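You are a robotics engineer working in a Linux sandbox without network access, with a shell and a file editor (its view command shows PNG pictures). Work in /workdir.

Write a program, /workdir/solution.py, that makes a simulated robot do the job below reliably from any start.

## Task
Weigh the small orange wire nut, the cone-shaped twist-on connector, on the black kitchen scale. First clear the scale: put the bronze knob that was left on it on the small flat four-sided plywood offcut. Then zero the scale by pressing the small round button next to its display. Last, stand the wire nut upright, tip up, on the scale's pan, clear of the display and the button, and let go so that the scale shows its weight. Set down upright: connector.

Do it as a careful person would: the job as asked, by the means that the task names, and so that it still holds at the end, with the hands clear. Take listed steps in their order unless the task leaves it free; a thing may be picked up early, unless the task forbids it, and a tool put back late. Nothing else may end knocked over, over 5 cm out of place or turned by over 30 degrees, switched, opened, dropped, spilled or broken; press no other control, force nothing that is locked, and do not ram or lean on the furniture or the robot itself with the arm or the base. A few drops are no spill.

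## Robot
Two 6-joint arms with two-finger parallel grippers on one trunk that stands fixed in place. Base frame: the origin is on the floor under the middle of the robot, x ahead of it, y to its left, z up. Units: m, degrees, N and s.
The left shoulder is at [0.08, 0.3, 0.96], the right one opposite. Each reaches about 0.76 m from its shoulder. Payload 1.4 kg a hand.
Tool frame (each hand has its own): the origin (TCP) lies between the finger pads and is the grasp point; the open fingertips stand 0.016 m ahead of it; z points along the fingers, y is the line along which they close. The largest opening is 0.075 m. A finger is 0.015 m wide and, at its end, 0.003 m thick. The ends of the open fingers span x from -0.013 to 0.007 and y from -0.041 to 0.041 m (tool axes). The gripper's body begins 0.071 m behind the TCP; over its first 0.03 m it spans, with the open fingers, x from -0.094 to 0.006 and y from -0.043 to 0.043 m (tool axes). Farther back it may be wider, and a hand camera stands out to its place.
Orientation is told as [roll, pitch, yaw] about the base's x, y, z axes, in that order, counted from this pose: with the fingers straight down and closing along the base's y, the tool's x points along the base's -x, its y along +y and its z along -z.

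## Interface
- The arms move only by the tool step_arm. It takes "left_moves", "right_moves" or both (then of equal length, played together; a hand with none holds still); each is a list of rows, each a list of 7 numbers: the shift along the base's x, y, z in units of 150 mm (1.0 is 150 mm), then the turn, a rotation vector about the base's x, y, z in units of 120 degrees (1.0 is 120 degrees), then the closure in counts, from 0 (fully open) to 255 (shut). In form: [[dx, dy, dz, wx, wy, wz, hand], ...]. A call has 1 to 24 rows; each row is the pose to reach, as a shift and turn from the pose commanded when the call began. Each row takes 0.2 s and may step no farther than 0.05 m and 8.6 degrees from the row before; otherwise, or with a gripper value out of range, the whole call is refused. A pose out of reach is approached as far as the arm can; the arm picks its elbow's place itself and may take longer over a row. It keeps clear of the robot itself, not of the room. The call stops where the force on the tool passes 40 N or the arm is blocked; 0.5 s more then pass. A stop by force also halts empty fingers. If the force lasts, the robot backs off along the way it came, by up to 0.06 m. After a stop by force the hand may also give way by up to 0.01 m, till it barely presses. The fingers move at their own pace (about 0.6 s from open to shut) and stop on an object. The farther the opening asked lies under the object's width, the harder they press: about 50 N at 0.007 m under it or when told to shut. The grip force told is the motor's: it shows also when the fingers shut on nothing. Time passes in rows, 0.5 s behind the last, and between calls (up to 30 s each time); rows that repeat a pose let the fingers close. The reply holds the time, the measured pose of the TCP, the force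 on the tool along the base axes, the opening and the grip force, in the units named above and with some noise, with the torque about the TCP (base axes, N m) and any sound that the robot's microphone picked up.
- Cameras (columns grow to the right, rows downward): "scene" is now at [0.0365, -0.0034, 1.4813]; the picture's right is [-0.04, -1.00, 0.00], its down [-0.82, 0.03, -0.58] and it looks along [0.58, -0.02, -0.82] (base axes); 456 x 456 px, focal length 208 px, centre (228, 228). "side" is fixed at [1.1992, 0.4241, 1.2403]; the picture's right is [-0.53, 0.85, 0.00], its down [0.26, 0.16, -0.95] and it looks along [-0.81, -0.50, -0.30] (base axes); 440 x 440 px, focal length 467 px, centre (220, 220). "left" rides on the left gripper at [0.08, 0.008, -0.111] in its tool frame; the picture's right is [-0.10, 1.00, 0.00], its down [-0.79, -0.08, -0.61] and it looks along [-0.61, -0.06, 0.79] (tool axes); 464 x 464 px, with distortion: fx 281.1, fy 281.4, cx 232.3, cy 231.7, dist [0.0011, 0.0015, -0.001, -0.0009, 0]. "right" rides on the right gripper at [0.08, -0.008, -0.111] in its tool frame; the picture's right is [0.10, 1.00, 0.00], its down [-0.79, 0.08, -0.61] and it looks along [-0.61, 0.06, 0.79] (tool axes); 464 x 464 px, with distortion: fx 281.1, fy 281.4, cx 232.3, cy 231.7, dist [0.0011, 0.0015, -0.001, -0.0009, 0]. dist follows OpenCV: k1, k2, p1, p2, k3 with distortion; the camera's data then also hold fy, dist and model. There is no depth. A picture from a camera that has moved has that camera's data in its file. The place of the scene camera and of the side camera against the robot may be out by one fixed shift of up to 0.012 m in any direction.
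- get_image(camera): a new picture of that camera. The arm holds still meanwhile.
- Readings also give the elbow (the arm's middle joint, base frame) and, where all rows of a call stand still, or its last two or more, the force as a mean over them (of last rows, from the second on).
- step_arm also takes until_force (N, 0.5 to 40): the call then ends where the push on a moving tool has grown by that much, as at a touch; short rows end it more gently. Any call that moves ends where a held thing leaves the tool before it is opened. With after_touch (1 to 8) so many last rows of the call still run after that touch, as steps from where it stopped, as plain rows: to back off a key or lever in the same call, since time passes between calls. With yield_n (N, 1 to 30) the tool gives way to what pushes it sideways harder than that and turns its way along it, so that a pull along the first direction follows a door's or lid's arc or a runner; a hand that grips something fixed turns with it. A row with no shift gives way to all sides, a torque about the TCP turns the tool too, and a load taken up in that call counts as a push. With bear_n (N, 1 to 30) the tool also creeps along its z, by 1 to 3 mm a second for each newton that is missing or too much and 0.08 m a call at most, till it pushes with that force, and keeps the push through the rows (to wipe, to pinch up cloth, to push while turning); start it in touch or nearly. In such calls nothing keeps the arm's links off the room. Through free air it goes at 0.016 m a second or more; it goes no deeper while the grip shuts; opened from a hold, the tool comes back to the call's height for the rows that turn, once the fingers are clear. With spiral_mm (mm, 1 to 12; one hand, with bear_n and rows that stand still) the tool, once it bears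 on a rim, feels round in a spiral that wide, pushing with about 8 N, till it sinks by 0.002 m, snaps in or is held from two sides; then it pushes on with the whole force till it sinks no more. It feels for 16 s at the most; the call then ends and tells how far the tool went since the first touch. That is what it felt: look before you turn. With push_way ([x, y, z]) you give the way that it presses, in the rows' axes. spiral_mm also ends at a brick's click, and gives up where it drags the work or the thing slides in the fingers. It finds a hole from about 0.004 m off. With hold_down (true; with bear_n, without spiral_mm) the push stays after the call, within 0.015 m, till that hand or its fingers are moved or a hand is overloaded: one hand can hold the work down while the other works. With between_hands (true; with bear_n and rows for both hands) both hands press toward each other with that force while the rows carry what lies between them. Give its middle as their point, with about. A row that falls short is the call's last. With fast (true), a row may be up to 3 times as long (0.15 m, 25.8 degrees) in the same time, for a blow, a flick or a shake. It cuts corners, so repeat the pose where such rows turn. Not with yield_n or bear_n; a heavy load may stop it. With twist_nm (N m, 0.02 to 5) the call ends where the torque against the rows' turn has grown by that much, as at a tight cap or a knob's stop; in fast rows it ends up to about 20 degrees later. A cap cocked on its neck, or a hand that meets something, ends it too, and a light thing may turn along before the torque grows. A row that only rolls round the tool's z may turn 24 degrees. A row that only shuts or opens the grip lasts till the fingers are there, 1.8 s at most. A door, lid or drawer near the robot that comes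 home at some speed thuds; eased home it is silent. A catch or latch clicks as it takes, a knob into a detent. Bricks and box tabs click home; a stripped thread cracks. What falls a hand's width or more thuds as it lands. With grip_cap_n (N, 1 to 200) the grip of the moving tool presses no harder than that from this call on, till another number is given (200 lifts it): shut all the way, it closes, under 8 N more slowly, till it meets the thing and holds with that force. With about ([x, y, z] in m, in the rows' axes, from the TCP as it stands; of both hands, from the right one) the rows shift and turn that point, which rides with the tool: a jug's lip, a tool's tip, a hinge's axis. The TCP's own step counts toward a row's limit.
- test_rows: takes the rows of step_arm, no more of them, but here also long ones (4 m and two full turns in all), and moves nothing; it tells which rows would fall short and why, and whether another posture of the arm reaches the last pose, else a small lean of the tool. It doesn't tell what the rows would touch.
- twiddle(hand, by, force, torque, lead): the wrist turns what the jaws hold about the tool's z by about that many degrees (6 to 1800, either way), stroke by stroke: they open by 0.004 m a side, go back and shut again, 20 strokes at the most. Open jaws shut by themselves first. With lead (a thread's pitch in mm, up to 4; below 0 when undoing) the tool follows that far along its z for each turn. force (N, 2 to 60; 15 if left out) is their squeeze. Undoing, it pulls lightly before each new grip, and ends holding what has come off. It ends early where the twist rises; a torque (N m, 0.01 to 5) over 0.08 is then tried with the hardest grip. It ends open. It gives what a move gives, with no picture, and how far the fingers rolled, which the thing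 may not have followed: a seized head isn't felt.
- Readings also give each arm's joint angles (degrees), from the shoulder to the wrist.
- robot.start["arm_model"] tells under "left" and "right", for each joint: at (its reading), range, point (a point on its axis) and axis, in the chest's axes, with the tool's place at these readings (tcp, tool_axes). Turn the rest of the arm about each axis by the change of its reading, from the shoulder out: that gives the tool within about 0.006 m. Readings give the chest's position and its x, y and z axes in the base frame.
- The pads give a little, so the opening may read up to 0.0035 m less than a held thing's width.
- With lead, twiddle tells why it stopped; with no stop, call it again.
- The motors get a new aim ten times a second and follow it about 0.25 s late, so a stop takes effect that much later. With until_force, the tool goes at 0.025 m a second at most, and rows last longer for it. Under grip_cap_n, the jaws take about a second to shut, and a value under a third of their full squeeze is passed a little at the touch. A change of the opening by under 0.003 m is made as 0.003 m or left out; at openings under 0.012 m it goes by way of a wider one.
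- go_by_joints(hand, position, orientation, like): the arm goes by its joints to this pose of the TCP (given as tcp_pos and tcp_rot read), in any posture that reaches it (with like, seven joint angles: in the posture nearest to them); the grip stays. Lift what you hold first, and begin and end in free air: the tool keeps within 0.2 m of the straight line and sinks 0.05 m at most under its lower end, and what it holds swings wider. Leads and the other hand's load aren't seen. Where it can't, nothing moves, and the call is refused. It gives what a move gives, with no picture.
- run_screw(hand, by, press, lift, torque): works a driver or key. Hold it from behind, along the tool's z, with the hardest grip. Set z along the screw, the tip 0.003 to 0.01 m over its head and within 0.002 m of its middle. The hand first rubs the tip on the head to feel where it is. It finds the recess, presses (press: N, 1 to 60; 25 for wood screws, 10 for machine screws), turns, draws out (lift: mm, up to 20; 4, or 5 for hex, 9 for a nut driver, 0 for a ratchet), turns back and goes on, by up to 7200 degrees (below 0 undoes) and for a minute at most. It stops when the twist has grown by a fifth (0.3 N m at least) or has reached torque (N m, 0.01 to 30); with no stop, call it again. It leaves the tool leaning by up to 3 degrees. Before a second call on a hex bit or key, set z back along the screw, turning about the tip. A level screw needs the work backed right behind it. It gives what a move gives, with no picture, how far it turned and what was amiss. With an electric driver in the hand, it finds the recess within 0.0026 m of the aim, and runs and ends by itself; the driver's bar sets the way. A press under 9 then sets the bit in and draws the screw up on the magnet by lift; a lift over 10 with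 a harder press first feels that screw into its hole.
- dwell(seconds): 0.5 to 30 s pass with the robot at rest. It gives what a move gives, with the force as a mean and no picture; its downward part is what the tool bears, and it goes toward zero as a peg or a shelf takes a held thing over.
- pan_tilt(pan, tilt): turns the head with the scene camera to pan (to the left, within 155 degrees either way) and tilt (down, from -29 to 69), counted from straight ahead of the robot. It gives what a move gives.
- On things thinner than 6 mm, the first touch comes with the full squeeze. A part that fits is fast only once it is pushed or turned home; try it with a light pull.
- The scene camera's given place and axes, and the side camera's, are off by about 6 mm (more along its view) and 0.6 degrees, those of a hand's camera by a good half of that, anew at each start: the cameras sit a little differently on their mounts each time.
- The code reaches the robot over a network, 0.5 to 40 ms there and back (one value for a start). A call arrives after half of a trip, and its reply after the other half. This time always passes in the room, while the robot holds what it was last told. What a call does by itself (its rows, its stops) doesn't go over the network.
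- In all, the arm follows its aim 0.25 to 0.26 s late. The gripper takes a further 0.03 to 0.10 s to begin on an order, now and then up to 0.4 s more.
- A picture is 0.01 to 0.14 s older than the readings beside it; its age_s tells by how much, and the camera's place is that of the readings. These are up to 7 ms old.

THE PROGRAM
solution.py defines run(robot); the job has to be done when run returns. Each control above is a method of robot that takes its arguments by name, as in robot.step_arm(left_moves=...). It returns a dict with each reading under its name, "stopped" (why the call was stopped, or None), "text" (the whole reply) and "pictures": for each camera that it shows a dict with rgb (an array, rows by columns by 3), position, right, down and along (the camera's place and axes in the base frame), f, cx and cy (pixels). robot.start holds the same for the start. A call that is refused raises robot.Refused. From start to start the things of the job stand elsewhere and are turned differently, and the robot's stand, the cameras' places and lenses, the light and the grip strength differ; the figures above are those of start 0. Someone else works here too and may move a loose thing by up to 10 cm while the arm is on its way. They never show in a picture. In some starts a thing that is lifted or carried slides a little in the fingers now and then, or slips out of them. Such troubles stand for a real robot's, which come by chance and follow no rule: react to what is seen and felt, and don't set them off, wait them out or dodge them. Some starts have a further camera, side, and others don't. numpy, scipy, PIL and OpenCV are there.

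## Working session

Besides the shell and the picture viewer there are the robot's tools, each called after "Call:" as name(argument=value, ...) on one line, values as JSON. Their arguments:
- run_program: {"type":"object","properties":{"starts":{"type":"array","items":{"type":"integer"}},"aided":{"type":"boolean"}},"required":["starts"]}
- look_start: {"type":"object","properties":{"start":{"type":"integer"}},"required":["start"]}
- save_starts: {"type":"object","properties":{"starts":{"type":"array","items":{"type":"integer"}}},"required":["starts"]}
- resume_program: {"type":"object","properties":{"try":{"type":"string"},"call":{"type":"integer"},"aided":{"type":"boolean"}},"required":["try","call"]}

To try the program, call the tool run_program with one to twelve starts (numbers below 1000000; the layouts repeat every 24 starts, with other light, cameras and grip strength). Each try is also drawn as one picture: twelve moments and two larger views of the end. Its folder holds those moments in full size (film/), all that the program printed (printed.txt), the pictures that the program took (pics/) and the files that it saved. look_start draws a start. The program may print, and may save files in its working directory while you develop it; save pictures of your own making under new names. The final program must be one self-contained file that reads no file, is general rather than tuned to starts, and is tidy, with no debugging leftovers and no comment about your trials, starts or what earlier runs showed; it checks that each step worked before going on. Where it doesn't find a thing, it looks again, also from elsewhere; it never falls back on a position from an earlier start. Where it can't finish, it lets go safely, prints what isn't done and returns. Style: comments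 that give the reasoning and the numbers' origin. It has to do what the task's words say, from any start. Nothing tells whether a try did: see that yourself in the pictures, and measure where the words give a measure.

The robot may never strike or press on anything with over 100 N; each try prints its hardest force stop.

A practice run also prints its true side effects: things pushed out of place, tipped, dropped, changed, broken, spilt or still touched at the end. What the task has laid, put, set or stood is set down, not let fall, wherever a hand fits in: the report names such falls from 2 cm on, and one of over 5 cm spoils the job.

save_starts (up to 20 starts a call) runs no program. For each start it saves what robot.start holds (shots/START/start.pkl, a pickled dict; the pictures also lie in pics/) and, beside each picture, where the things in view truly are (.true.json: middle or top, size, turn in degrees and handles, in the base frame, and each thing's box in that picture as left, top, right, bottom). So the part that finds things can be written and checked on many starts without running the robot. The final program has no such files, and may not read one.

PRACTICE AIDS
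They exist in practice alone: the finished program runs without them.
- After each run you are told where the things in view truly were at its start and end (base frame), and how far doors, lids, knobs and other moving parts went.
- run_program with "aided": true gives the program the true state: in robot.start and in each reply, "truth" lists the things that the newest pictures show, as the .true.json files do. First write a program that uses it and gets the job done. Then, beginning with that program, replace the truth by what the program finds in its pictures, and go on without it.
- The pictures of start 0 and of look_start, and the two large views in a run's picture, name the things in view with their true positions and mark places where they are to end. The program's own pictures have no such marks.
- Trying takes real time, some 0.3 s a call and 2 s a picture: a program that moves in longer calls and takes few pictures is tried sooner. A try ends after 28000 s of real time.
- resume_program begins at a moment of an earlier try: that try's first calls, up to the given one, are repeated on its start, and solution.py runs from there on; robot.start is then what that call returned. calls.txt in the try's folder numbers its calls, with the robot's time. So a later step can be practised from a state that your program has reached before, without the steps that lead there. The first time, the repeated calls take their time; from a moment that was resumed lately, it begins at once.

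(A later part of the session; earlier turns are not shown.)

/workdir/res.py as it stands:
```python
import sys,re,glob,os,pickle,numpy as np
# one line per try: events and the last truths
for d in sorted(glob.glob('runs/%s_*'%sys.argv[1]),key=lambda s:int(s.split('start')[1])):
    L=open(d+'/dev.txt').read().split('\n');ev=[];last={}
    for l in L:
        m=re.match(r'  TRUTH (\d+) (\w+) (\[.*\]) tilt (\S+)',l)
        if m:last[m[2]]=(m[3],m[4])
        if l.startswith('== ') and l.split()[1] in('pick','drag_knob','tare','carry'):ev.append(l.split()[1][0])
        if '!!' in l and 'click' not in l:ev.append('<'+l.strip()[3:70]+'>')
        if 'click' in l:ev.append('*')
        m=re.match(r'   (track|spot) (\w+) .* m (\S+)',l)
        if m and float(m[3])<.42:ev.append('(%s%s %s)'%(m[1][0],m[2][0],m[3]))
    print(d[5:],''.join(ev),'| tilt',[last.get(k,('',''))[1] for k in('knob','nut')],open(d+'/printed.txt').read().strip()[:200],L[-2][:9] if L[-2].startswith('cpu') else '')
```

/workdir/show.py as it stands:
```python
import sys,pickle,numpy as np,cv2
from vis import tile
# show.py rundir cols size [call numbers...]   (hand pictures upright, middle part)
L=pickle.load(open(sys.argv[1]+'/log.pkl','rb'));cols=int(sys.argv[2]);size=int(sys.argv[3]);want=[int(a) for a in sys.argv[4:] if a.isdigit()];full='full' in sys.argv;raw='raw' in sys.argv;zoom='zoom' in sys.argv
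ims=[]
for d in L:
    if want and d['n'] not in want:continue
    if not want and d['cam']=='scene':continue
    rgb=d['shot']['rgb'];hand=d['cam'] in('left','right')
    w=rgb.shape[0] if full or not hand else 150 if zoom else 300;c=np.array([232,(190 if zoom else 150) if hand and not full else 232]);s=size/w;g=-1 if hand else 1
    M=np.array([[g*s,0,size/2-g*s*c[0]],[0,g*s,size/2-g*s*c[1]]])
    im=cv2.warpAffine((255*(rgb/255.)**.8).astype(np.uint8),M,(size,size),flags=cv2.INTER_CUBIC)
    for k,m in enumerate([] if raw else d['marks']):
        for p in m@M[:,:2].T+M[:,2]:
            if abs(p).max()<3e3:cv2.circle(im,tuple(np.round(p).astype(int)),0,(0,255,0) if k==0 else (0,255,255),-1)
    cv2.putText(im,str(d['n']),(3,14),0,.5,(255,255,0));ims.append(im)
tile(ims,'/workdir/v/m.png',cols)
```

Call:
run_program(starts=[9,10,11,12,13,14,15,16,17,18,19,20], aided=true)

```text
start 9: the program ran to its end; ended at 136 s after 84 calls; force stops 0; side effects: none; picture: runs/012_start9/film.png
truly, at the start (base frame, m): bronze cabinet knob middle [0.618, 0.059, 0.911], turned -141.0 degrees; plywood offcut middle [0.577, -0.156, 0.889], turned -112.0 degrees; kitchen scale tare button middle [0.564, -0.005, 0.899], slid to -0.0 (shut 0.0, open 0.002); wire connector middle [0.698, 0.226, 0.892], turned -20.0 degrees; kitchen scale pan top [0.668, 0.05, 0.898], turned -90.0 degrees; shelf support clip middle [0.66, 0.31, 0.886], turned 90.0 degrees; kitchen scale middle [0.65, 0.05, 0.889], turned -90.0 degrees; cedar shim middle [0.71, -0.53, 0.883], turned 88.0 degrees; cedar shim middle [0.76, -0.53, 0.883], turned 93.0 degrees; second hinge screw middle [0.83, 0.214, 0.912], slid to 0.0 (shut 0.0, open 0.014)
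truly, at the end (base frame, m): bronze cabinet knob middle [0.577, -0.154, 0.911], turned -159.0 degrees; plywood offcut middle [0.577, -0.156, 0.889], turned -112.0 degrees; kitchen scale tare button middle [0.564, -0.005, 0.899], slid to -0.0 (shut 0.0, open 0.002); wire connector middle [0.652, 0.049, 0.91], turned -37.0 degrees; kitchen scale pan top [0.668, 0.05, 0.898], turned -90.0 degrees; shelf support clip middle [0.66, 0.31, 0.886], turned 90.0 degrees; cedar shim middle [0.71, -0.53, 0.883], turned 88.0 degrees; cedar shim middle [0.76, -0.53, 0.883], turned 93.0 degrees; vise sliding jaw middle [0.517, -0.83, 0.96], slid to 0.0 (shut 0.0, open 0.048); flat marking pencil middle [0.77, 0.682, 0.883], turned 98.0 degrees
truly, parts that move: kitchen scale tare button slides from 0 (shut) to 2 (open) mm: -0 at the start, -0 to 1 on the way, -0 at the end; second hinge screw slides from 0 (shut) to 14 (open) mm: 0 at the start, 0 to 0 on the way, 0 at the end; vise sliding jaw slides from 0 (shut) to 48 (open) mm: 0 at the start, 0 to 0 on the way, 0 at the end; first hinge screw slides from 0 (shut) to 14 (open) mm: 0 at the start, 0 to 0 on the way, 0 at the end; third hinge screw slides from 0 (shut) to 14 (open) mm: 0 at the start, 0 to 0 on the way, 0 at the end; fourth hinge screw slides from 0 (shut) to 14 (open) mm: 14 at the start, 14 to 14 on the way, 14 at the end

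start 10: the program ran to its end; ended at 135 s after 79 calls; force stops 0; side effects: none; picture: runs/012_start10/film.png
truly, at the start (base frame, m): bronze cabinet knob middle [0.631, 0.012, 0.911], turned -54.0 degrees; plywood offcut middle [0.694, -0.235, 0.889], turned -95.0 degrees; kitchen scale tare button middle [0.564, -0.055, 0.899], slid to -0.0 (shut 0.0, open 0.002); wire connector middle [0.643, 0.171, 0.892], turned -42.0 degrees; kitchen scale pan top [0.668, 0.0, 0.898], turned -90.0 degrees; shelf support clip middle [0.66, 0.26, 0.886], turned 90.0 degrees; kitchen scale middle [0.65, 0.0, 0.889], turned -90.0 degrees; cedar shim middle [0.71, -0.58, 0.883], turned 88.0 degrees; cedar shim middle [0.76, -0.58, 0.883], turned 93.0 degrees
truly, at the end (base frame, m): bronze cabinet knob middle [0.693, -0.234, 0.911], turned -90.0 degrees; plywood offcut middle [0.694, -0.235, 0.889], turned -95.0 degrees; kitchen scale tare button middle [0.564, -0.055, 0.899], slid to -0.0 (shut 0.0, open 0.002); wire connector middle [0.653, 0.011, 0.91], turned -56.0 degrees; kitchen scale pan top [0.668, 0.0, 0.898], turned -90.0 degrees; shelf support clip middle [0.66, 0.26, 0.886], turned 90.0 degrees; cedar shim middle [0.71, -0.58, 0.883], turned 88.0 degrees; cedar shim middle [0.76, -0.58, 0.883], turned 93.0 degrees; vise crank handle middle [0.401, -0.88, 0.959], turned to 0.0 degrees (shut 0.0, open 2880.0); flat marking pencil middle [0.77, 0.632, 0.883], turned 98.0 degrees; vise sliding jaw middle [0.517, -0.88, 0.96], slid to 0.0 (shut 0.0, open 0.048); marking awl middle [0.824, 0.61, 0.894], turned 94.0 degrees
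truly, parts that move: kitchen scale tare button slides from 0 (shut) to 2 (open) mm: -0 at the start, -0 to 0.1 on the way, -0 at the end; vise crank handle turns from 0 (shut) to 2880 (open) degrees: 0 at the start, 0 to 0 on the way, 0 at the end; vise sliding jaw slides from 0 (shut) to 48 (open) mm: 0 at the start, 0 to 0 on the way, 0 at the end; first hinge screw slides from 0 (shut) to 14 (open) mm: 0 at the start, 0 to 0 on the way, 0 at the end; second hinge screw slides from 0 (shut) to 14 (open) mm: 0 at the start, 0 to 0 on the way, 0 at the end; third hinge screw slides from 0 (shut) to 14 (open) mm: 0 at the start, 0 to 0 on the way, 0 at the end; fourth hinge screw slides from 0 (shut) to 14 (open) mm: 14 at the start, 14 to 14 on the way, 14 at the end

start 11: the program ran to its end; ended at 176 s after 98 calls; force stops 0; side effects: none; picture: runs/012_start11/film.png
truly, at the start (base frame, m): bronze cabinet knob middle [0.682, 0.068, 0.911], turned -20.0 degrees; plywood offcut middle [0.644, -0.237, 0.889], turned -53.0 degrees; kitchen scale tare button middle [0.564, -0.055, 0.899], slid to -0.0 (shut 0.0, open 0.002); wire connector middle [0.648, 0.13, 0.892], turned 77.0 degrees; kitchen scale pan top [0.668, 0.0, 0.898], turned -90.0 degrees; shelf support clip middle [0.66, 0.26, 0.886], turned 90.0 degrees; kitchen scale middle [0.65, 0.0, 0.889], turned -90.0 degrees; cedar shim middle [0.71, -0.58, 0.883], turned 88.0 degrees; cedar shim middle [0.76, -0.58, 0.883], turned 93.0 degrees
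truly, at the end (base frame, m): bronze cabinet knob middle [0.645, -0.236, 0.911], turned -39.0 degrees; plywood offcut middle [0.644, -0.237, 0.889], turned -53.0 degrees; kitchen scale tare button middle [0.564, -0.055, 0.899], slid to -0.0 (shut 0.0, open 0.002); wire connector middle [0.647, 0.016, 0.91], turned 67.0 degrees; kitchen scale pan top [0.668, 0.0, 0.898], turned -90.0 degrees; cedar shim middle [0.71, -0.58, 0.883], turned 88.0 degrees; shelf support clip middle [0.66, 0.26, 0.886], turned 90.0 degrees; cedar shim middle [0.76, -0.58, 0.883], turned 93.0 degrees; flat marking pencil middle [0.77, 0.632, 0.883], turned 98.0 degrees; vise sliding jaw middle [0.517, -0.88, 0.96], slid to 0.0 (shut 0.0, open 0.048)
truly, parts that move: kitchen scale tare button slides from 0 (shut) to 2 (open) mm: -0 at the start, -0 to 1.1 on the way, -0 at the end; vise crank handle turns from 0 (shut) to 2880 (open) degrees: 0 at the start, 0 to 0 on the way, 0 at the end; vise sliding jaw slides from 0 (shut) to 48 (open) mm: 0 at the start, 0 to 0 on the way, 0 at the end; first hinge screw slides from 0 (shut) to 14 (open) mm: 0 at the start, 0 to 0 on the way, 0 at the end; second hinge screw slides from 0 (shut) to 14 (open) mm: 0 at the start, 0 to 0 on the way, 0 at the end; third hinge screw slides from 0 (shut) to 14 (open) mm: 0 at the start, 0 to 0 on the way, 0 at the end

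start 12: the program ran to its end; ended at 24 s after 11 calls; force stops 0; side effects: none; picture: runs/012_start12/film.png
truly, at the start (base frame, m): bronze cabinet knob middle [0.619, -0.004, 0.911], turned -25.0 degrees; plywood offcut middle [0.598, -0.257, 0.889], turned 96.0 degrees; kitchen scale tare button middle [0.564, -0.005, 0.899], slid to -0.0 (shut 0.0, open 0.002); wire connector middle [0.614, 0.156, 0.892], turned 95.0 degrees; kitchen scale pan top [0.668, 0.05, 0.898], turned -90.0 degrees; shelf support clip middle [0.66, 0.31, 0.886], turned 90.0 degrees; kitchen scale middle [0.65, 0.05, 0.889], turned -90.0 degrees; cedar shim middle [0.71, -0.53, 0.883], turned 88.0 degrees; cedar shim middle [0.76, -0.53, 0.883], turned 93.0 degrees; second hinge screw middle [0.83, 0.214, 0.912], slid to 0.0 (shut 0.0, open 0.014)
truly, at the end (base frame, m): bronze cabinet knob middle [0.619, -0.004, 0.911], turned -25.0 degrees; plywood offcut middle [0.598, -0.257, 0.889], turned 96.0 degrees; kitchen scale tare button middle [0.564, -0.005, 0.899], slid to -0.0 (shut 0.0, open 0.002); wire connector middle [0.614, 0.156, 0.892], turned 95.0 degrees; kitchen scale pan top [0.668, 0.05, 0.898], turned -90.0 degrees; shelf support clip middle [0.66, 0.31, 0.886], turned 90.0 degrees; cedar shim middle [0.71, -0.53, 0.883], turned 88.0 degrees; cedar shim middle [0.76, -0.53, 0.883], turned 93.0 degrees; vise sliding jaw middle [0.517, -0.83, 0.96], slid to 0.0 (shut 0.0, open 0.048); fourth hinge screw middle [0.83, 0.454, 0.898], slid to 0.014 (shut 0.0, open 0.014); flat marking pencil middle [0.77, 0.682, 0.883], turned 98.0 degrees
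truly, parts that move: kitchen scale tare button slides from 0 (shut) to 2 (open) mm: -0 at the start, -0 to -0 on the way, -0 at the end; second hinge screw slides from 0 (shut) to 14 (open) mm: 0 at the start, 0 to 0 on the way, 0 at the end; fourth hinge screw slides from 0 (shut) to 14 (open) mm: 14 at the start, 14 to 14 on the way, 14 at the end; vise crank handle turns from 0 (shut) to 2880 (open) degrees: 0 at the start, 0 to 0 on the way, 0 at the end; vise sliding jaw slides from 0 (shut) to 48 (open) mm: 0 at the start, 0 to 0 on the way, 0 at the end; first hinge screw slides from 0 (shut) to 14 (open) mm: 0 at the start, 0 to 0 on the way, 0 at the end
Not done: the offcut is nowhere to be seen

start 13: the program ran to its end; ended at 178 s after 99 calls; force stops 0; side effects: none; picture: runs/012_start13/film.png
truly, at the start (base frame, m): bronze cabinet knob middle [0.678, -0.037, 0.911], turned -140.0 degrees; plywood offcut middle [0.682, -0.168, 0.889], turned -113.0 degrees; kitchen scale tare button middle [0.564, -0.055, 0.899], slid to -0.0 (shut 0.0, open 0.002); wire connector middle [0.645, 0.222, 0.892], turned -173.0 degrees; kitchen scale pan top [0.668, 0.0, 0.898], turned -90.0 degrees; shelf support clip middle [0.66, 0.26, 0.886], turned 90.0 degrees; kitchen scale middle [0.65, 0.0, 0.889], turned -90.0 degrees; cedar shim middle [0.71, -0.58, 0.883], turned 88.0 degrees; cedar shim middle [0.76, -0.58, 0.883], turned 93.0 degrees
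truly, at the end (base frame, m): bronze cabinet knob middle [0.687, -0.167, 0.911], turned -166.0 degrees; plywood offcut middle [0.682, -0.168, 0.889], turned -113.0 degrees; kitchen scale tare button middle [0.564, -0.055, 0.899], slid to -0.0 (shut 0.0, open 0.002); wire connector middle [0.649, 0.016, 0.91], turned 168.0 degrees; kitchen scale pan top [0.668, 0.0, 0.898], turned -90.0 degrees; cedar shim middle [0.71, -0.58, 0.883], turned 88.0 degrees; shelf support clip middle [0.66, 0.26, 0.886], turned 90.0 degrees; cedar shim middle [0.76, -0.58, 0.883], turned 93.0 degrees; flat marking pencil middle [0.77, 0.632, 0.883], turned 98.0 degrees; marking awl middle [0.824, 0.61, 0.894], turned 94.0 degrees; vise crank handle middle [0.401, -0.88, 0.959], turned to 0.0 degrees (shut 0.0, open 2880.0)
truly, parts that move: kitchen scale tare button slides from 0 (shut) to 2 (open) mm: -0 at the start, -0 to 1.2 on the way, -0 at the end; vise crank handle turns from 0 (shut) to 2880 (open) degrees: 0 at the start, 0 to 0 on the way, 0 at the end; vise sliding jaw slides from 0 (shut) to 48 (open) mm: 0 at the start, 0 to 0 on the way, 0 at the end; first hinge screw slides from 0 (shut) to 14 (open) mm: 0 at the start, 0 to 0 on the way, 0 at the end; second hinge screw slides from 0 (shut) to 14 (open) mm: 0 at the start, 0 to 0 on the way, 0 at the end; third hinge screw slides from 0 (shut) to 14 (open) mm: 0 at the start, 0 to 0 on the way, 0 at the end; fourth hinge screw slides from 0 (shut) to 14 (open) mm: 14 at the start, 14 to 14 on the way, 14 at the end

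start 14: the program ran to its end; ended at 21 s after 9 calls; force stops 0; side effects: none; picture: runs/012_start14/film.png
truly, at the start (base frame, m): bronze cabinet knob middle [0.656, -0.038, 0.911], turned -155.0 degrees; plywood offcut middle [0.571, -0.35, 0.889], turned -160.0 degrees; kitchen scale tare button middle [0.564, -0.105, 0.899], slid to -0.0 (shut 0.0, open 0.002); wire connector middle [0.722, 0.247, 0.892], turned 108.0 degrees; kitchen scale pan top [0.668, -0.05, 0.898], turned -90.0 degrees; shelf support clip middle [0.66, 0.21, 0.886], turned 90.0 degrees; kitchen scale middle [0.65, -0.05, 0.889], turned -90.0 degrees; cedar shim middle [0.71, -0.63, 0.883], turned 88.0 degrees
truly, at the end (base frame, m): bronze cabinet knob middle [0.656, -0.038, 0.911], turned -155.0 degrees; plywood offcut middle [0.571, -0.35, 0.889], turned -160.0 degrees; kitchen scale tare button middle [0.564, -0.105, 0.899], slid to -0.0 (shut 0.0, open 0.002); wire connector middle [0.722, 0.247, 0.892], turned 108.0 degrees; kitchen scale pan top [0.668, -0.05, 0.898], turned -90.0 degrees; cedar shim middle [0.71, -0.63, 0.883], turned 88.0 degrees; shelf support clip middle [0.66, 0.21, 0.886], turned 90.0 degrees; cedar shim middle [0.76, -0.63, 0.883], turned 93.0 degrees; flat marking pencil middle [0.77, 0.582, 0.883], turned 98.0 degrees; marking awl middle [0.824, 0.56, 0.894], turned 94.0 degrees
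truly, parts that move: kitchen scale tare button slides from 0 (shut) to 2 (open) mm: -0 at the start, -0 to -0 on the way, -0 at the end; first hinge screw slides from 0 (shut) to 14 (open) mm: 0 at the start, 0 to 0 on the way, 0 at the end; second hinge screw slides from 0 (shut) to 14 (open) mm: 0 at the start, 0 to 0 on the way, 0 at the end
Not done: the offcut is nowhere to be seen

start 15: the program ran to its end; ended at 139 s after 82 calls; force stops 0; side effects: none; picture: runs/012_start15/film.png
truly, at the start (base frame, m): bronze cabinet knob middle [0.66, 0.024, 0.911], turned -100.0 degrees; plywood offcut middle [0.577, -0.161, 0.889], turned 127.0 degrees; kitchen scale tare button middle [0.564, -0.005, 0.899], slid to -0.0 (shut 0.0, open 0.002); wire connector middle [0.655, 0.23, 0.892], turned 27.0 degrees; kitchen scale pan top [0.668, 0.05, 0.898], turned -90.0 degrees; shelf support clip middle [0.66, 0.31, 0.886], turned 90.0 degrees; kitchen scale middle [0.65, 0.05, 0.889], turned -90.0 degrees; cedar shim middle [0.71, -0.53, 0.883], turned 88.0 degrees; cedar shim middle [0.76, -0.53, 0.883], turned 93.0 degrees; second hinge screw middle [0.83, 0.214, 0.912], slid to 0.0 (shut 0.0, open 0.014)
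truly, at the end (base frame, m): bronze cabinet knob middle [0.583, -0.161, 0.911], turned -113.0 degrees; plywood offcut middle [0.577, -0.161, 0.889], turned 128.0 degrees; kitchen scale tare button middle [0.564, -0.005, 0.899], slid to -0.0 (shut 0.0, open 0.002); wire connector middle [0.653, 0.048, 0.91], turned 12.0 degrees; kitchen scale pan top [0.668, 0.05, 0.898], turned -90.0 degrees; shelf support clip middle [0.66, 0.31, 0.886], turned 90.0 degrees; cedar shim middle [0.71, -0.53, 0.883], turned 88.0 degrees; vise sliding jaw middle [0.517, -0.83, 0.96], slid to 0.0 (shut 0.0, open 0.048); cedar shim middle [0.76, -0.53, 0.883], turned 93.0 degrees
truly, parts that move: kitchen scale tare button slides from 0 (shut) to 2 (open) mm: -0 at the start, -0 to 2 on the way, -0 at the end; second hinge screw slides from 0 (shut) to 14 (open) mm: 0 at the start, 0 to 0 on the way, 0 at the end; vise sliding jaw slides from 0 (shut) to 48 (open) mm: 0 at the start, 0 to 0 on the way, 0 at the end; first hinge screw slides from 0 (shut) to 14 (open) mm: 0 at the start, 0 to 0 on the way, 0 at the end; third hinge screw slides from 0 (shut) to 14 (open) mm: 0 at the start, 0 to 0 on the way, 0 at the end

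start 16: the program ran to its end; ended at 130 s after 79 calls; force stops 0; side effects: none; picture: runs/012_start16/film.png
truly, at the start (base frame, m): bronze cabinet knob middle [0.619, -0.096, 0.911], turned 165.0 degrees; plywood offcut middle [0.68, -0.265, 0.889], turned 49.0 degrees; kitchen scale tare button middle [0.564, -0.155, 0.899], slid to -0.0 (shut 0.0, open 0.002); wire connector middle [0.699, 0.097, 0.892], turned 158.0 degrees; kitchen scale pan top [0.668, -0.1, 0.898], turned -90.0 degrees; shelf support clip middle [0.66, 0.16, 0.886], turned 90.0 degrees; kitchen scale middle [0.65, -0.1, 0.889], turned -90.0 degrees; fourth hinge screw middle [0.83, 0.304, 0.898], slid to 0.014 (shut 0.0, open 0.014); flat marking pencil middle [0.77, 0.532, 0.883], turned 98.0 degrees; third hinge screw middle [0.83, 0.256, 0.912], slid to 0.0 (shut 0.0, open 0.014)
truly, at the end (base frame, m): bronze cabinet knob middle [0.684, -0.267, 0.911], turned 148.0 degrees; plywood offcut middle [0.68, -0.265, 0.889], turned 49.0 degrees; kitchen scale tare button middle [0.564, -0.155, 0.899], slid to -0.0 (shut 0.0, open 0.002); wire connector middle [0.618, -0.069, 0.91], turned 148.0 degrees; kitchen scale pan top [0.668, -0.1, 0.898], turned -90.0 degrees; flat marking pencil middle [0.77, 0.532, 0.883], turned 98.0 degrees; cedar shim middle [0.71, -0.68, 0.883], turned 88.0 degrees; cedar shim middle [0.76, -0.68, 0.883], turned 93.0 degrees; shelf support clip middle [0.66, 0.16, 0.886], turned 90.0 degrees; marking awl middle [0.824, 0.51, 0.894], turned 94.0 degrees; kitchen scale middle [0.65, -0.1, 0.889], turned -90.0 degrees
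truly, parts that move: kitchen scale tare button slides from 0 (shut) to 2 (open) mm: -0 at the start, -0 to 1.3 on the way, -0 at the end; fourth hinge screw slides from 0 (shut) to 14 (open) mm: 14 at the start, 14 to 14 on the way, 14 at the end; third hinge screw slides from 0 (shut) to 14 (open) mm: 0 at the start, 0 to 0 on the way, 0 at the end; first hinge screw slides from 0 (shut) to 14 (open) mm: 0 at the start, 0 to 0 on the way, 0 at the end; second hinge screw slides from 0 (shut) to 14 (open) mm: 0 at the start, 0 to 0 on the way, 0 at the end

start 17: the program ran to its end; ended at 32 s after 14 calls; force stops 0; side effects: none; picture: runs/012_start17/film.png
truly, at the start (base frame, m): bronze cabinet knob middle [0.765, 0.023, 0.911], turned 77.0 degrees; plywood offcut middle [0.63, -0.139, 0.889], turned 123.0 degrees; kitchen scale tare button middle [0.614, -0.005, 0.899], slid to -0.0 (shut 0.0, open 0.002); wire connector middle [0.794, 0.314, 0.892], turned -121.0 degrees; kitchen scale pan top [0.718, 0.05, 0.898], turned -90.0 degrees; shelf support clip middle [0.71, 0.31, 0.886], turned 90.0 degrees; kitchen scale middle [0.7, 0.05, 0.889], turned -90.0 degrees; cedar shim middle [0.76, -0.53, 0.883], turned 88.0 degrees
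truly, at the end (base frame, m): bronze cabinet knob middle [0.765, 0.023, 0.911], turned 77.0 degrees; plywood offcut middle [0.63, -0.139, 0.889], turned 123.0 degrees; kitchen scale tare button middle [0.614, -0.005, 0.899], slid to -0.0 (shut 0.0, open 0.002); wire connector middle [0.794, 0.314, 0.892], turned -121.0 degrees; kitchen scale pan top [0.718, 0.05, 0.898], turned -90.0 degrees; shelf support clip middle [0.71, 0.31, 0.886], turned 90.0 degrees; vise crank handle middle [0.451, -0.83, 0.959], turned to 0.0 degrees (shut 0.0, open 2880.0); cedar shim middle [0.76, -0.53, 0.883], turned 88.0 degrees; vise sliding jaw middle [0.567, -0.83, 0.96], slid to 0.0 (shut 0.0, open 0.048); cedar shim middle [0.81, -0.53, 0.883], turned 93.0 degrees
truly, parts that move: kitchen scale tare button slides from 0 (shut) to 2 (open) mm: -0 at the start, -0 to -0 on the way, -0 at the end; vise crank handle turns from 0 (shut) to 2880 (open) degrees: 0 at the start, 0 to 0 on the way, 0 at the end; vise sliding jaw slides from 0 (shut) to 48 (open) mm: 0 at the start, 0 to 0 on the way, 0 at the end; first hinge screw slides from 0 (shut) to 14 (open) mm: 0 at the start, 0 to 0 on the way, 0 at the end; second hinge screw slides from 0 (shut) to 14 (open) mm: 0 at the start, 0 to 0 on the way, 0 at the end
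Not done: the knob is out of reach

start 18: the program ran to its end; ended at 144 s after 82 calls; force stops 0; side effects: none; picture: runs/012_start18/film.png
truly, at the start (base frame, m): bronze cabinet knob middle [0.673, -0.008, 0.911], turned 77.0 degrees; plywood offcut middle [0.545, -0.218, 0.889], turned -109.0 degrees; kitchen scale tare button middle [0.564, -0.105, 0.899], slid to -0.0 (shut 0.0, open 0.002); wire connector middle [0.586, 0.095, 0.892], turned -139.0 degrees; kitchen scale pan top [0.668, -0.05, 0.898], turned -90.0 degrees; shelf support clip middle [0.66, 0.21, 0.886], turned 90.0 degrees; kitchen scale middle [0.65, -0.05, 0.889], turned -90.0 degrees; cedar shim middle [0.71, -0.63, 0.883], turned 88.0 degrees
truly, at the end (base frame, m): bronze cabinet knob middle [0.548, -0.219, 0.911], turned 70.0 degrees; plywood offcut middle [0.545, -0.218, 0.889], turned -109.0 degrees; kitchen scale tare button middle [0.564, -0.105, 0.899], slid to -0.0 (shut 0.0, open 0.002); wire connector middle [0.635, -0.035, 0.91], turned -148.0 degrees; kitchen scale pan top [0.668, -0.05, 0.898], turned -90.0 degrees; cedar shim middle [0.71, -0.63, 0.883], turned 88.0 degrees; shelf support clip middle [0.66, 0.21, 0.886], turned 90.0 degrees; flat marking pencil middle [0.77, 0.582, 0.883], turned 98.0 degrees; cedar shim middle [0.76, -0.63, 0.883], turned 93.0 degrees; marking awl middle [0.824, 0.56, 0.894], turned 94.0 degrees
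truly, parts that move: kitchen scale tare button slides from 0 (shut) to 2 (open) mm: -0 at the start, -0 to 2 on the way, -0 at the end; first hinge screw slides from 0 (shut) to 14 (open) mm: 0 at the start, 0 to 0 on the way, 0 at the end; second hinge screw slides from 0 (shut) to 14 (open) mm: 0 at the start, 0 to 0 on the way, 0 at the end; third hinge screw slides from 0 (shut) to 14 (open) mm: 0 at the start, 0 to 0 on the way, 0 at the end

start 19: the program ran to its end; ended at 202 s after 107 calls; force stops 0; side effects: none; picture: runs/012_start19/film.png
truly, at the start (base frame, m): bronze cabinet knob middle [0.623, 0.007, 0.911], turned -15.0 degrees; plywood offcut middle [0.543, -0.188, 0.889], turned -82.0 degrees; kitchen scale tare button middle [0.564, -0.005, 0.899], slid to -0.0 (shut 0.0, open 0.002); wire connector middle [0.58, 0.301, 0.892], turned -66.0 degrees; kitchen scale pan top [0.668, 0.05, 0.898], turned -90.0 degrees; shelf support clip middle [0.66, 0.31, 0.886], turned 90.0 degrees; kitchen scale middle [0.65, 0.05, 0.889], turned -90.0 degrees; cedar shim middle [0.71, -0.53, 0.883], turned 88.0 degrees; cedar shim middle [0.76, -0.53, 0.883], turned 93.0 degrees
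truly, at the end (base frame, m): bronze cabinet knob middle [0.547, -0.186, 0.911], turned -34.0 degrees; plywood offcut middle [0.543, -0.188, 0.889], turned -82.0 degrees; kitchen scale tare button middle [0.564, -0.005, 0.899], slid to -0.0 (shut 0.0, open 0.002); wire connector middle [0.654, 0.048, 0.91], turned -89.0 degrees; kitchen scale pan top [0.668, 0.05, 0.898], turned -90.0 degrees; shelf support clip middle [0.66, 0.31, 0.886], turned 90.0 degrees; cedar shim middle [0.71, -0.53, 0.883], turned 88.0 degrees; vise sliding jaw middle [0.517, -0.83, 0.96], slid to 0.0 (shut 0.0, open 0.048); cedar shim middle [0.76, -0.53, 0.883], turned 93.0 degrees; flat marking pencil middle [0.77, 0.682, 0.883], turned 98.0 degrees
truly, parts that move: kitchen scale tare button slides from 0 (shut) to 2 (open) mm: -0 at the start, -0 to 2 on the way, -0 at the end; first hinge screw slides from 0 (shut) to 14 (open) mm: 0 at the start, 0 to 0 on the way, 0 at the end; second hinge screw slides from 0 (shut) to 14 (open) mm: 0 at the start, 0 to 0 on the way, 0 at the end; third hinge screw slides from 0 (shut) to 14 (open) mm: 0 at the start, 0 to 0 on the way, 0 at the end; vise sliding jaw slides from 0 (shut) to 48 (open) mm: 0 at the start, 0 to 0 on the way, 0 at the end

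start 20: the program ran to its end; ended at 137 s after 85 calls; force stops 0; side effects: none; picture: runs/012_start20/film.png
truly, at the start (base frame, m): bronze cabinet knob middle [0.615, 0.091, 0.911], turned -45.0 degrees; plywood offcut middle [0.668, -0.202, 0.889], turned -23.0 degrees; kitchen scale tare button middle [0.564, -0.005, 0.899], slid to -0.0 (shut 0.0, open 0.002); wire connector middle [0.569, 0.209, 0.892], turned 178.0 degrees; kitchen scale pan top [0.668, 0.05, 0.898], turned -90.0 degrees; shelf support clip middle [0.66, 0.31, 0.886], turned 90.0 degrees; kitchen scale middle [0.65, 0.05, 0.889], turned -90.0 degrees; cedar shim middle [0.71, -0.53, 0.883], turned 88.0 degrees; cedar shim middle [0.76, -0.53, 0.883], turned 93.0 degrees; third hinge screw middle [0.83, 0.406, 0.912], slid to 0.0 (shut 0.0, open 0.014)
truly, at the end (base frame, m): bronze cabinet knob middle [0.666, -0.2, 0.911], turned -70.0 degrees; plywood offcut middle [0.668, -0.202, 0.889], turned -23.0 degrees; kitchen scale tare button middle [0.564, -0.005, 0.899], slid to -0.0 (shut 0.0, open 0.002); wire connector middle [0.666, 0.048, 0.91], turned 166.0 degrees; kitchen scale pan top [0.668, 0.05, 0.898], turned -90.0 degrees; cedar shim middle [0.71, -0.53, 0.883], turned 88.0 degrees; shelf support clip middle [0.66, 0.31, 0.886], turned 90.0 degrees; cedar shim middle [0.76, -0.53, 0.883], turned 93.0 degrees; vise sliding jaw middle [0.517, -0.83, 0.96], slid to 0.0 (shut 0.0, open 0.048); flat marking pencil middle [0.77, 0.682, 0.883], turned 98.0 degrees; third hinge screw middle [0.83, 0.406, 0.912], slid to 0.0 (shut 0.0, open 0.014)
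truly, parts that move: kitchen scale tare button slides from 0 (shut) to 2 (open) mm: -0 at the start, -0 to 1.5 on the way, -0 at the end; third hinge screw slides from 0 (shut) to 14 (open) mm: 0 at the start, 0 to 0 on the way, 0 at the end; vise crank handle turns from 0 (shut) to 2880 (open) degrees: 0 at the start, 0 to 0 on the way, 0 at the end; vise sliding jaw slides from 0 (shut) to 48 (open) mm: 0 at the start, 0 to 0 on the way, 0 at the end; first hinge screw slides from 0 (shut) to 14 (open) mm: 0 at the start, 0 to 0 on the way, 0 at the end; second hinge screw slides from 0 (shut) to 14 (open) mm: 0 at the start, 0 to 0 on the way, 0 at the end
```

```bash
cd /workdir; python res.py 012; for s in 12 14 17; do grep -v TRUTH runs/012_start$s/dev.txt | cut -c1-130; done; sed -n '/== tare/,/== weigh/p' runs/012_start10/dev.txt | cut -c1-120
```

```text
012_start9 pct*pc | tilt ['1', '1']  cpu 13.25
012_start10 p(tk 0.22)pct*pc | tilt ['1', '3']  cpu 13.86
012_start11 d(tk 0.16)pct*(sn 0.41)pc(sn 0.39) | tilt ['1', '3']  cpu 17.07
012_start12  | tilt ['0', '0'] Not done: the offcut is nowhere to be seen cpu 5.026
012_start13 p(tk 0.19)(sk 0.39)dpct*pc | tilt ['1', '2']  cpu 16.85
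012_start14  | tilt ['0', '0'] Not done: the offcut is nowhere to be seen cpu 4.498
012_start15 pct*pc | tilt ['0', '1']  cpu 12.09
012_start16 pc(tk 0.40)t*p(tn 0.11)pc | tilt ['0', '0']  cpu 15.33
012_start17 (sk 0.41)d | tilt ['0', '0'] Not done: the knob is out of reach cpu 6.677
012_start18 (sk 0.40)p(tk 0.21)pct*pc | tilt ['1', '3']  cpu 15.17
012_start19 p(tk 0.21)(sk 0.38)(sk 0.41)dpct*pc(sn 0.41) | tilt ['0', '2']  cpu 18.19
012_start20 pct*pc | tilt ['0', '2']  cpu 13.89
== clear_scale 
== survey [656.2  50.6 888.2] -0.6
look 8 r tcp [ 525.4  -31.4 1002.9] corr [-1.1 -5.7 -9. ] [ 0.9  0.9 -0.7] m 0.72 n 164 gap 74.9
look 10 r tcp [ 480.7 -268.3 1015.1] corr [-3.  -4.  -7.7] [ 1.5  0.4 -0.5] m 0.64 n 35 gap 74.9
   offcut [ 605.4 -262.4  887.6] yaw -89.5 m 0.34 ERR [ 4.6 -6.5 -0.5]
cpu 5.026726391 wall 43.20191764831543
== clear_scale 
== survey [636.6 -48.  897.5] -0.0
look 8 r tcp [ 504.1 -108.  1004.3] corr [-16.1  -9.8 -17. ] [-5.2  4.8  1.3] m 0.76 n 158 gap 75.1
cpu 4.4983949 wall 39.31207036972046
== clear_scale 
== survey [716.9  54.9 906. ] 0.3
look 8 r tcp [ 570.6  -32.1 1040.7] corr [11.7 -0.9 10.7] [-0.6 -0.5  2. ] m 0.69 n 164 gap 75.0
look 10 r tcp [ 529.  -172.4 1030.8] corr [10.4  0.4 10.8] [-0.4 -0.4  2.4] m 0.73 n 151 gap 75.0
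   offcut [ 648.4 -136.3  905.5] yaw -56.3 m 0.50 ERR [ 0.5 -1.8 -0.5]
look 12 r tcp [ 558.3  -30.5 1029.6] corr [11.7 -1.5 10.6] [-0.5 -0.4  2.2] m 0.72 n 164 gap 75.0
   spot knob [785.   28.6 905.6] m 0.41 ERR [3.  0.3 0.1]
== plan right None
== drag_knob 
cpu 6.677509336 wall 62.66439771652222
== tare 
look 40 r tcp [ 535.3  -44.  1018.1] corr [-10.1  18.1   4.6] [ 1.2 -2.8  1.8] m 0.70 n 161 gap 34.3
look 43 r tcp [542.2 -41.9 940.8] corr [-10.9  20.2   2.4] [ 1.4 -2.7  1.9] m 0.66 n 142 gap 0.0
reach 45 r [556.  -37.7 925.5] err [-1 -1 -4] [1 1 0] elbow 52 Fz -1.0 gap 0.0
look 46 r tcp [557.1 -37.  925.1] corr [-10.8  19.7   1.4] [ 1.3 -2.6  2. ] m 0.65 n 141 gap 0.0
reach 47 r [556.  -37.7 925.5] err [1 0 0] elbow 53 Fz 0.9 gap 0.0
  !! call 48 step_arm None ['heard: click']
== weigh 
```

```bash
cd /workdir; python show.py runs/012_start12 3 464 6 8 10 full; cp v/m.png v/a.png; python show.py runs/012_start14 3 464 6 8 full; python - <<'E'
import cv2,numpy as np
cv2.imwrite('v/m.png',np.r_[cv2.imread('v/a.png'),cv2.imread('v/m.png')])
E
```

```text
(no output)
```

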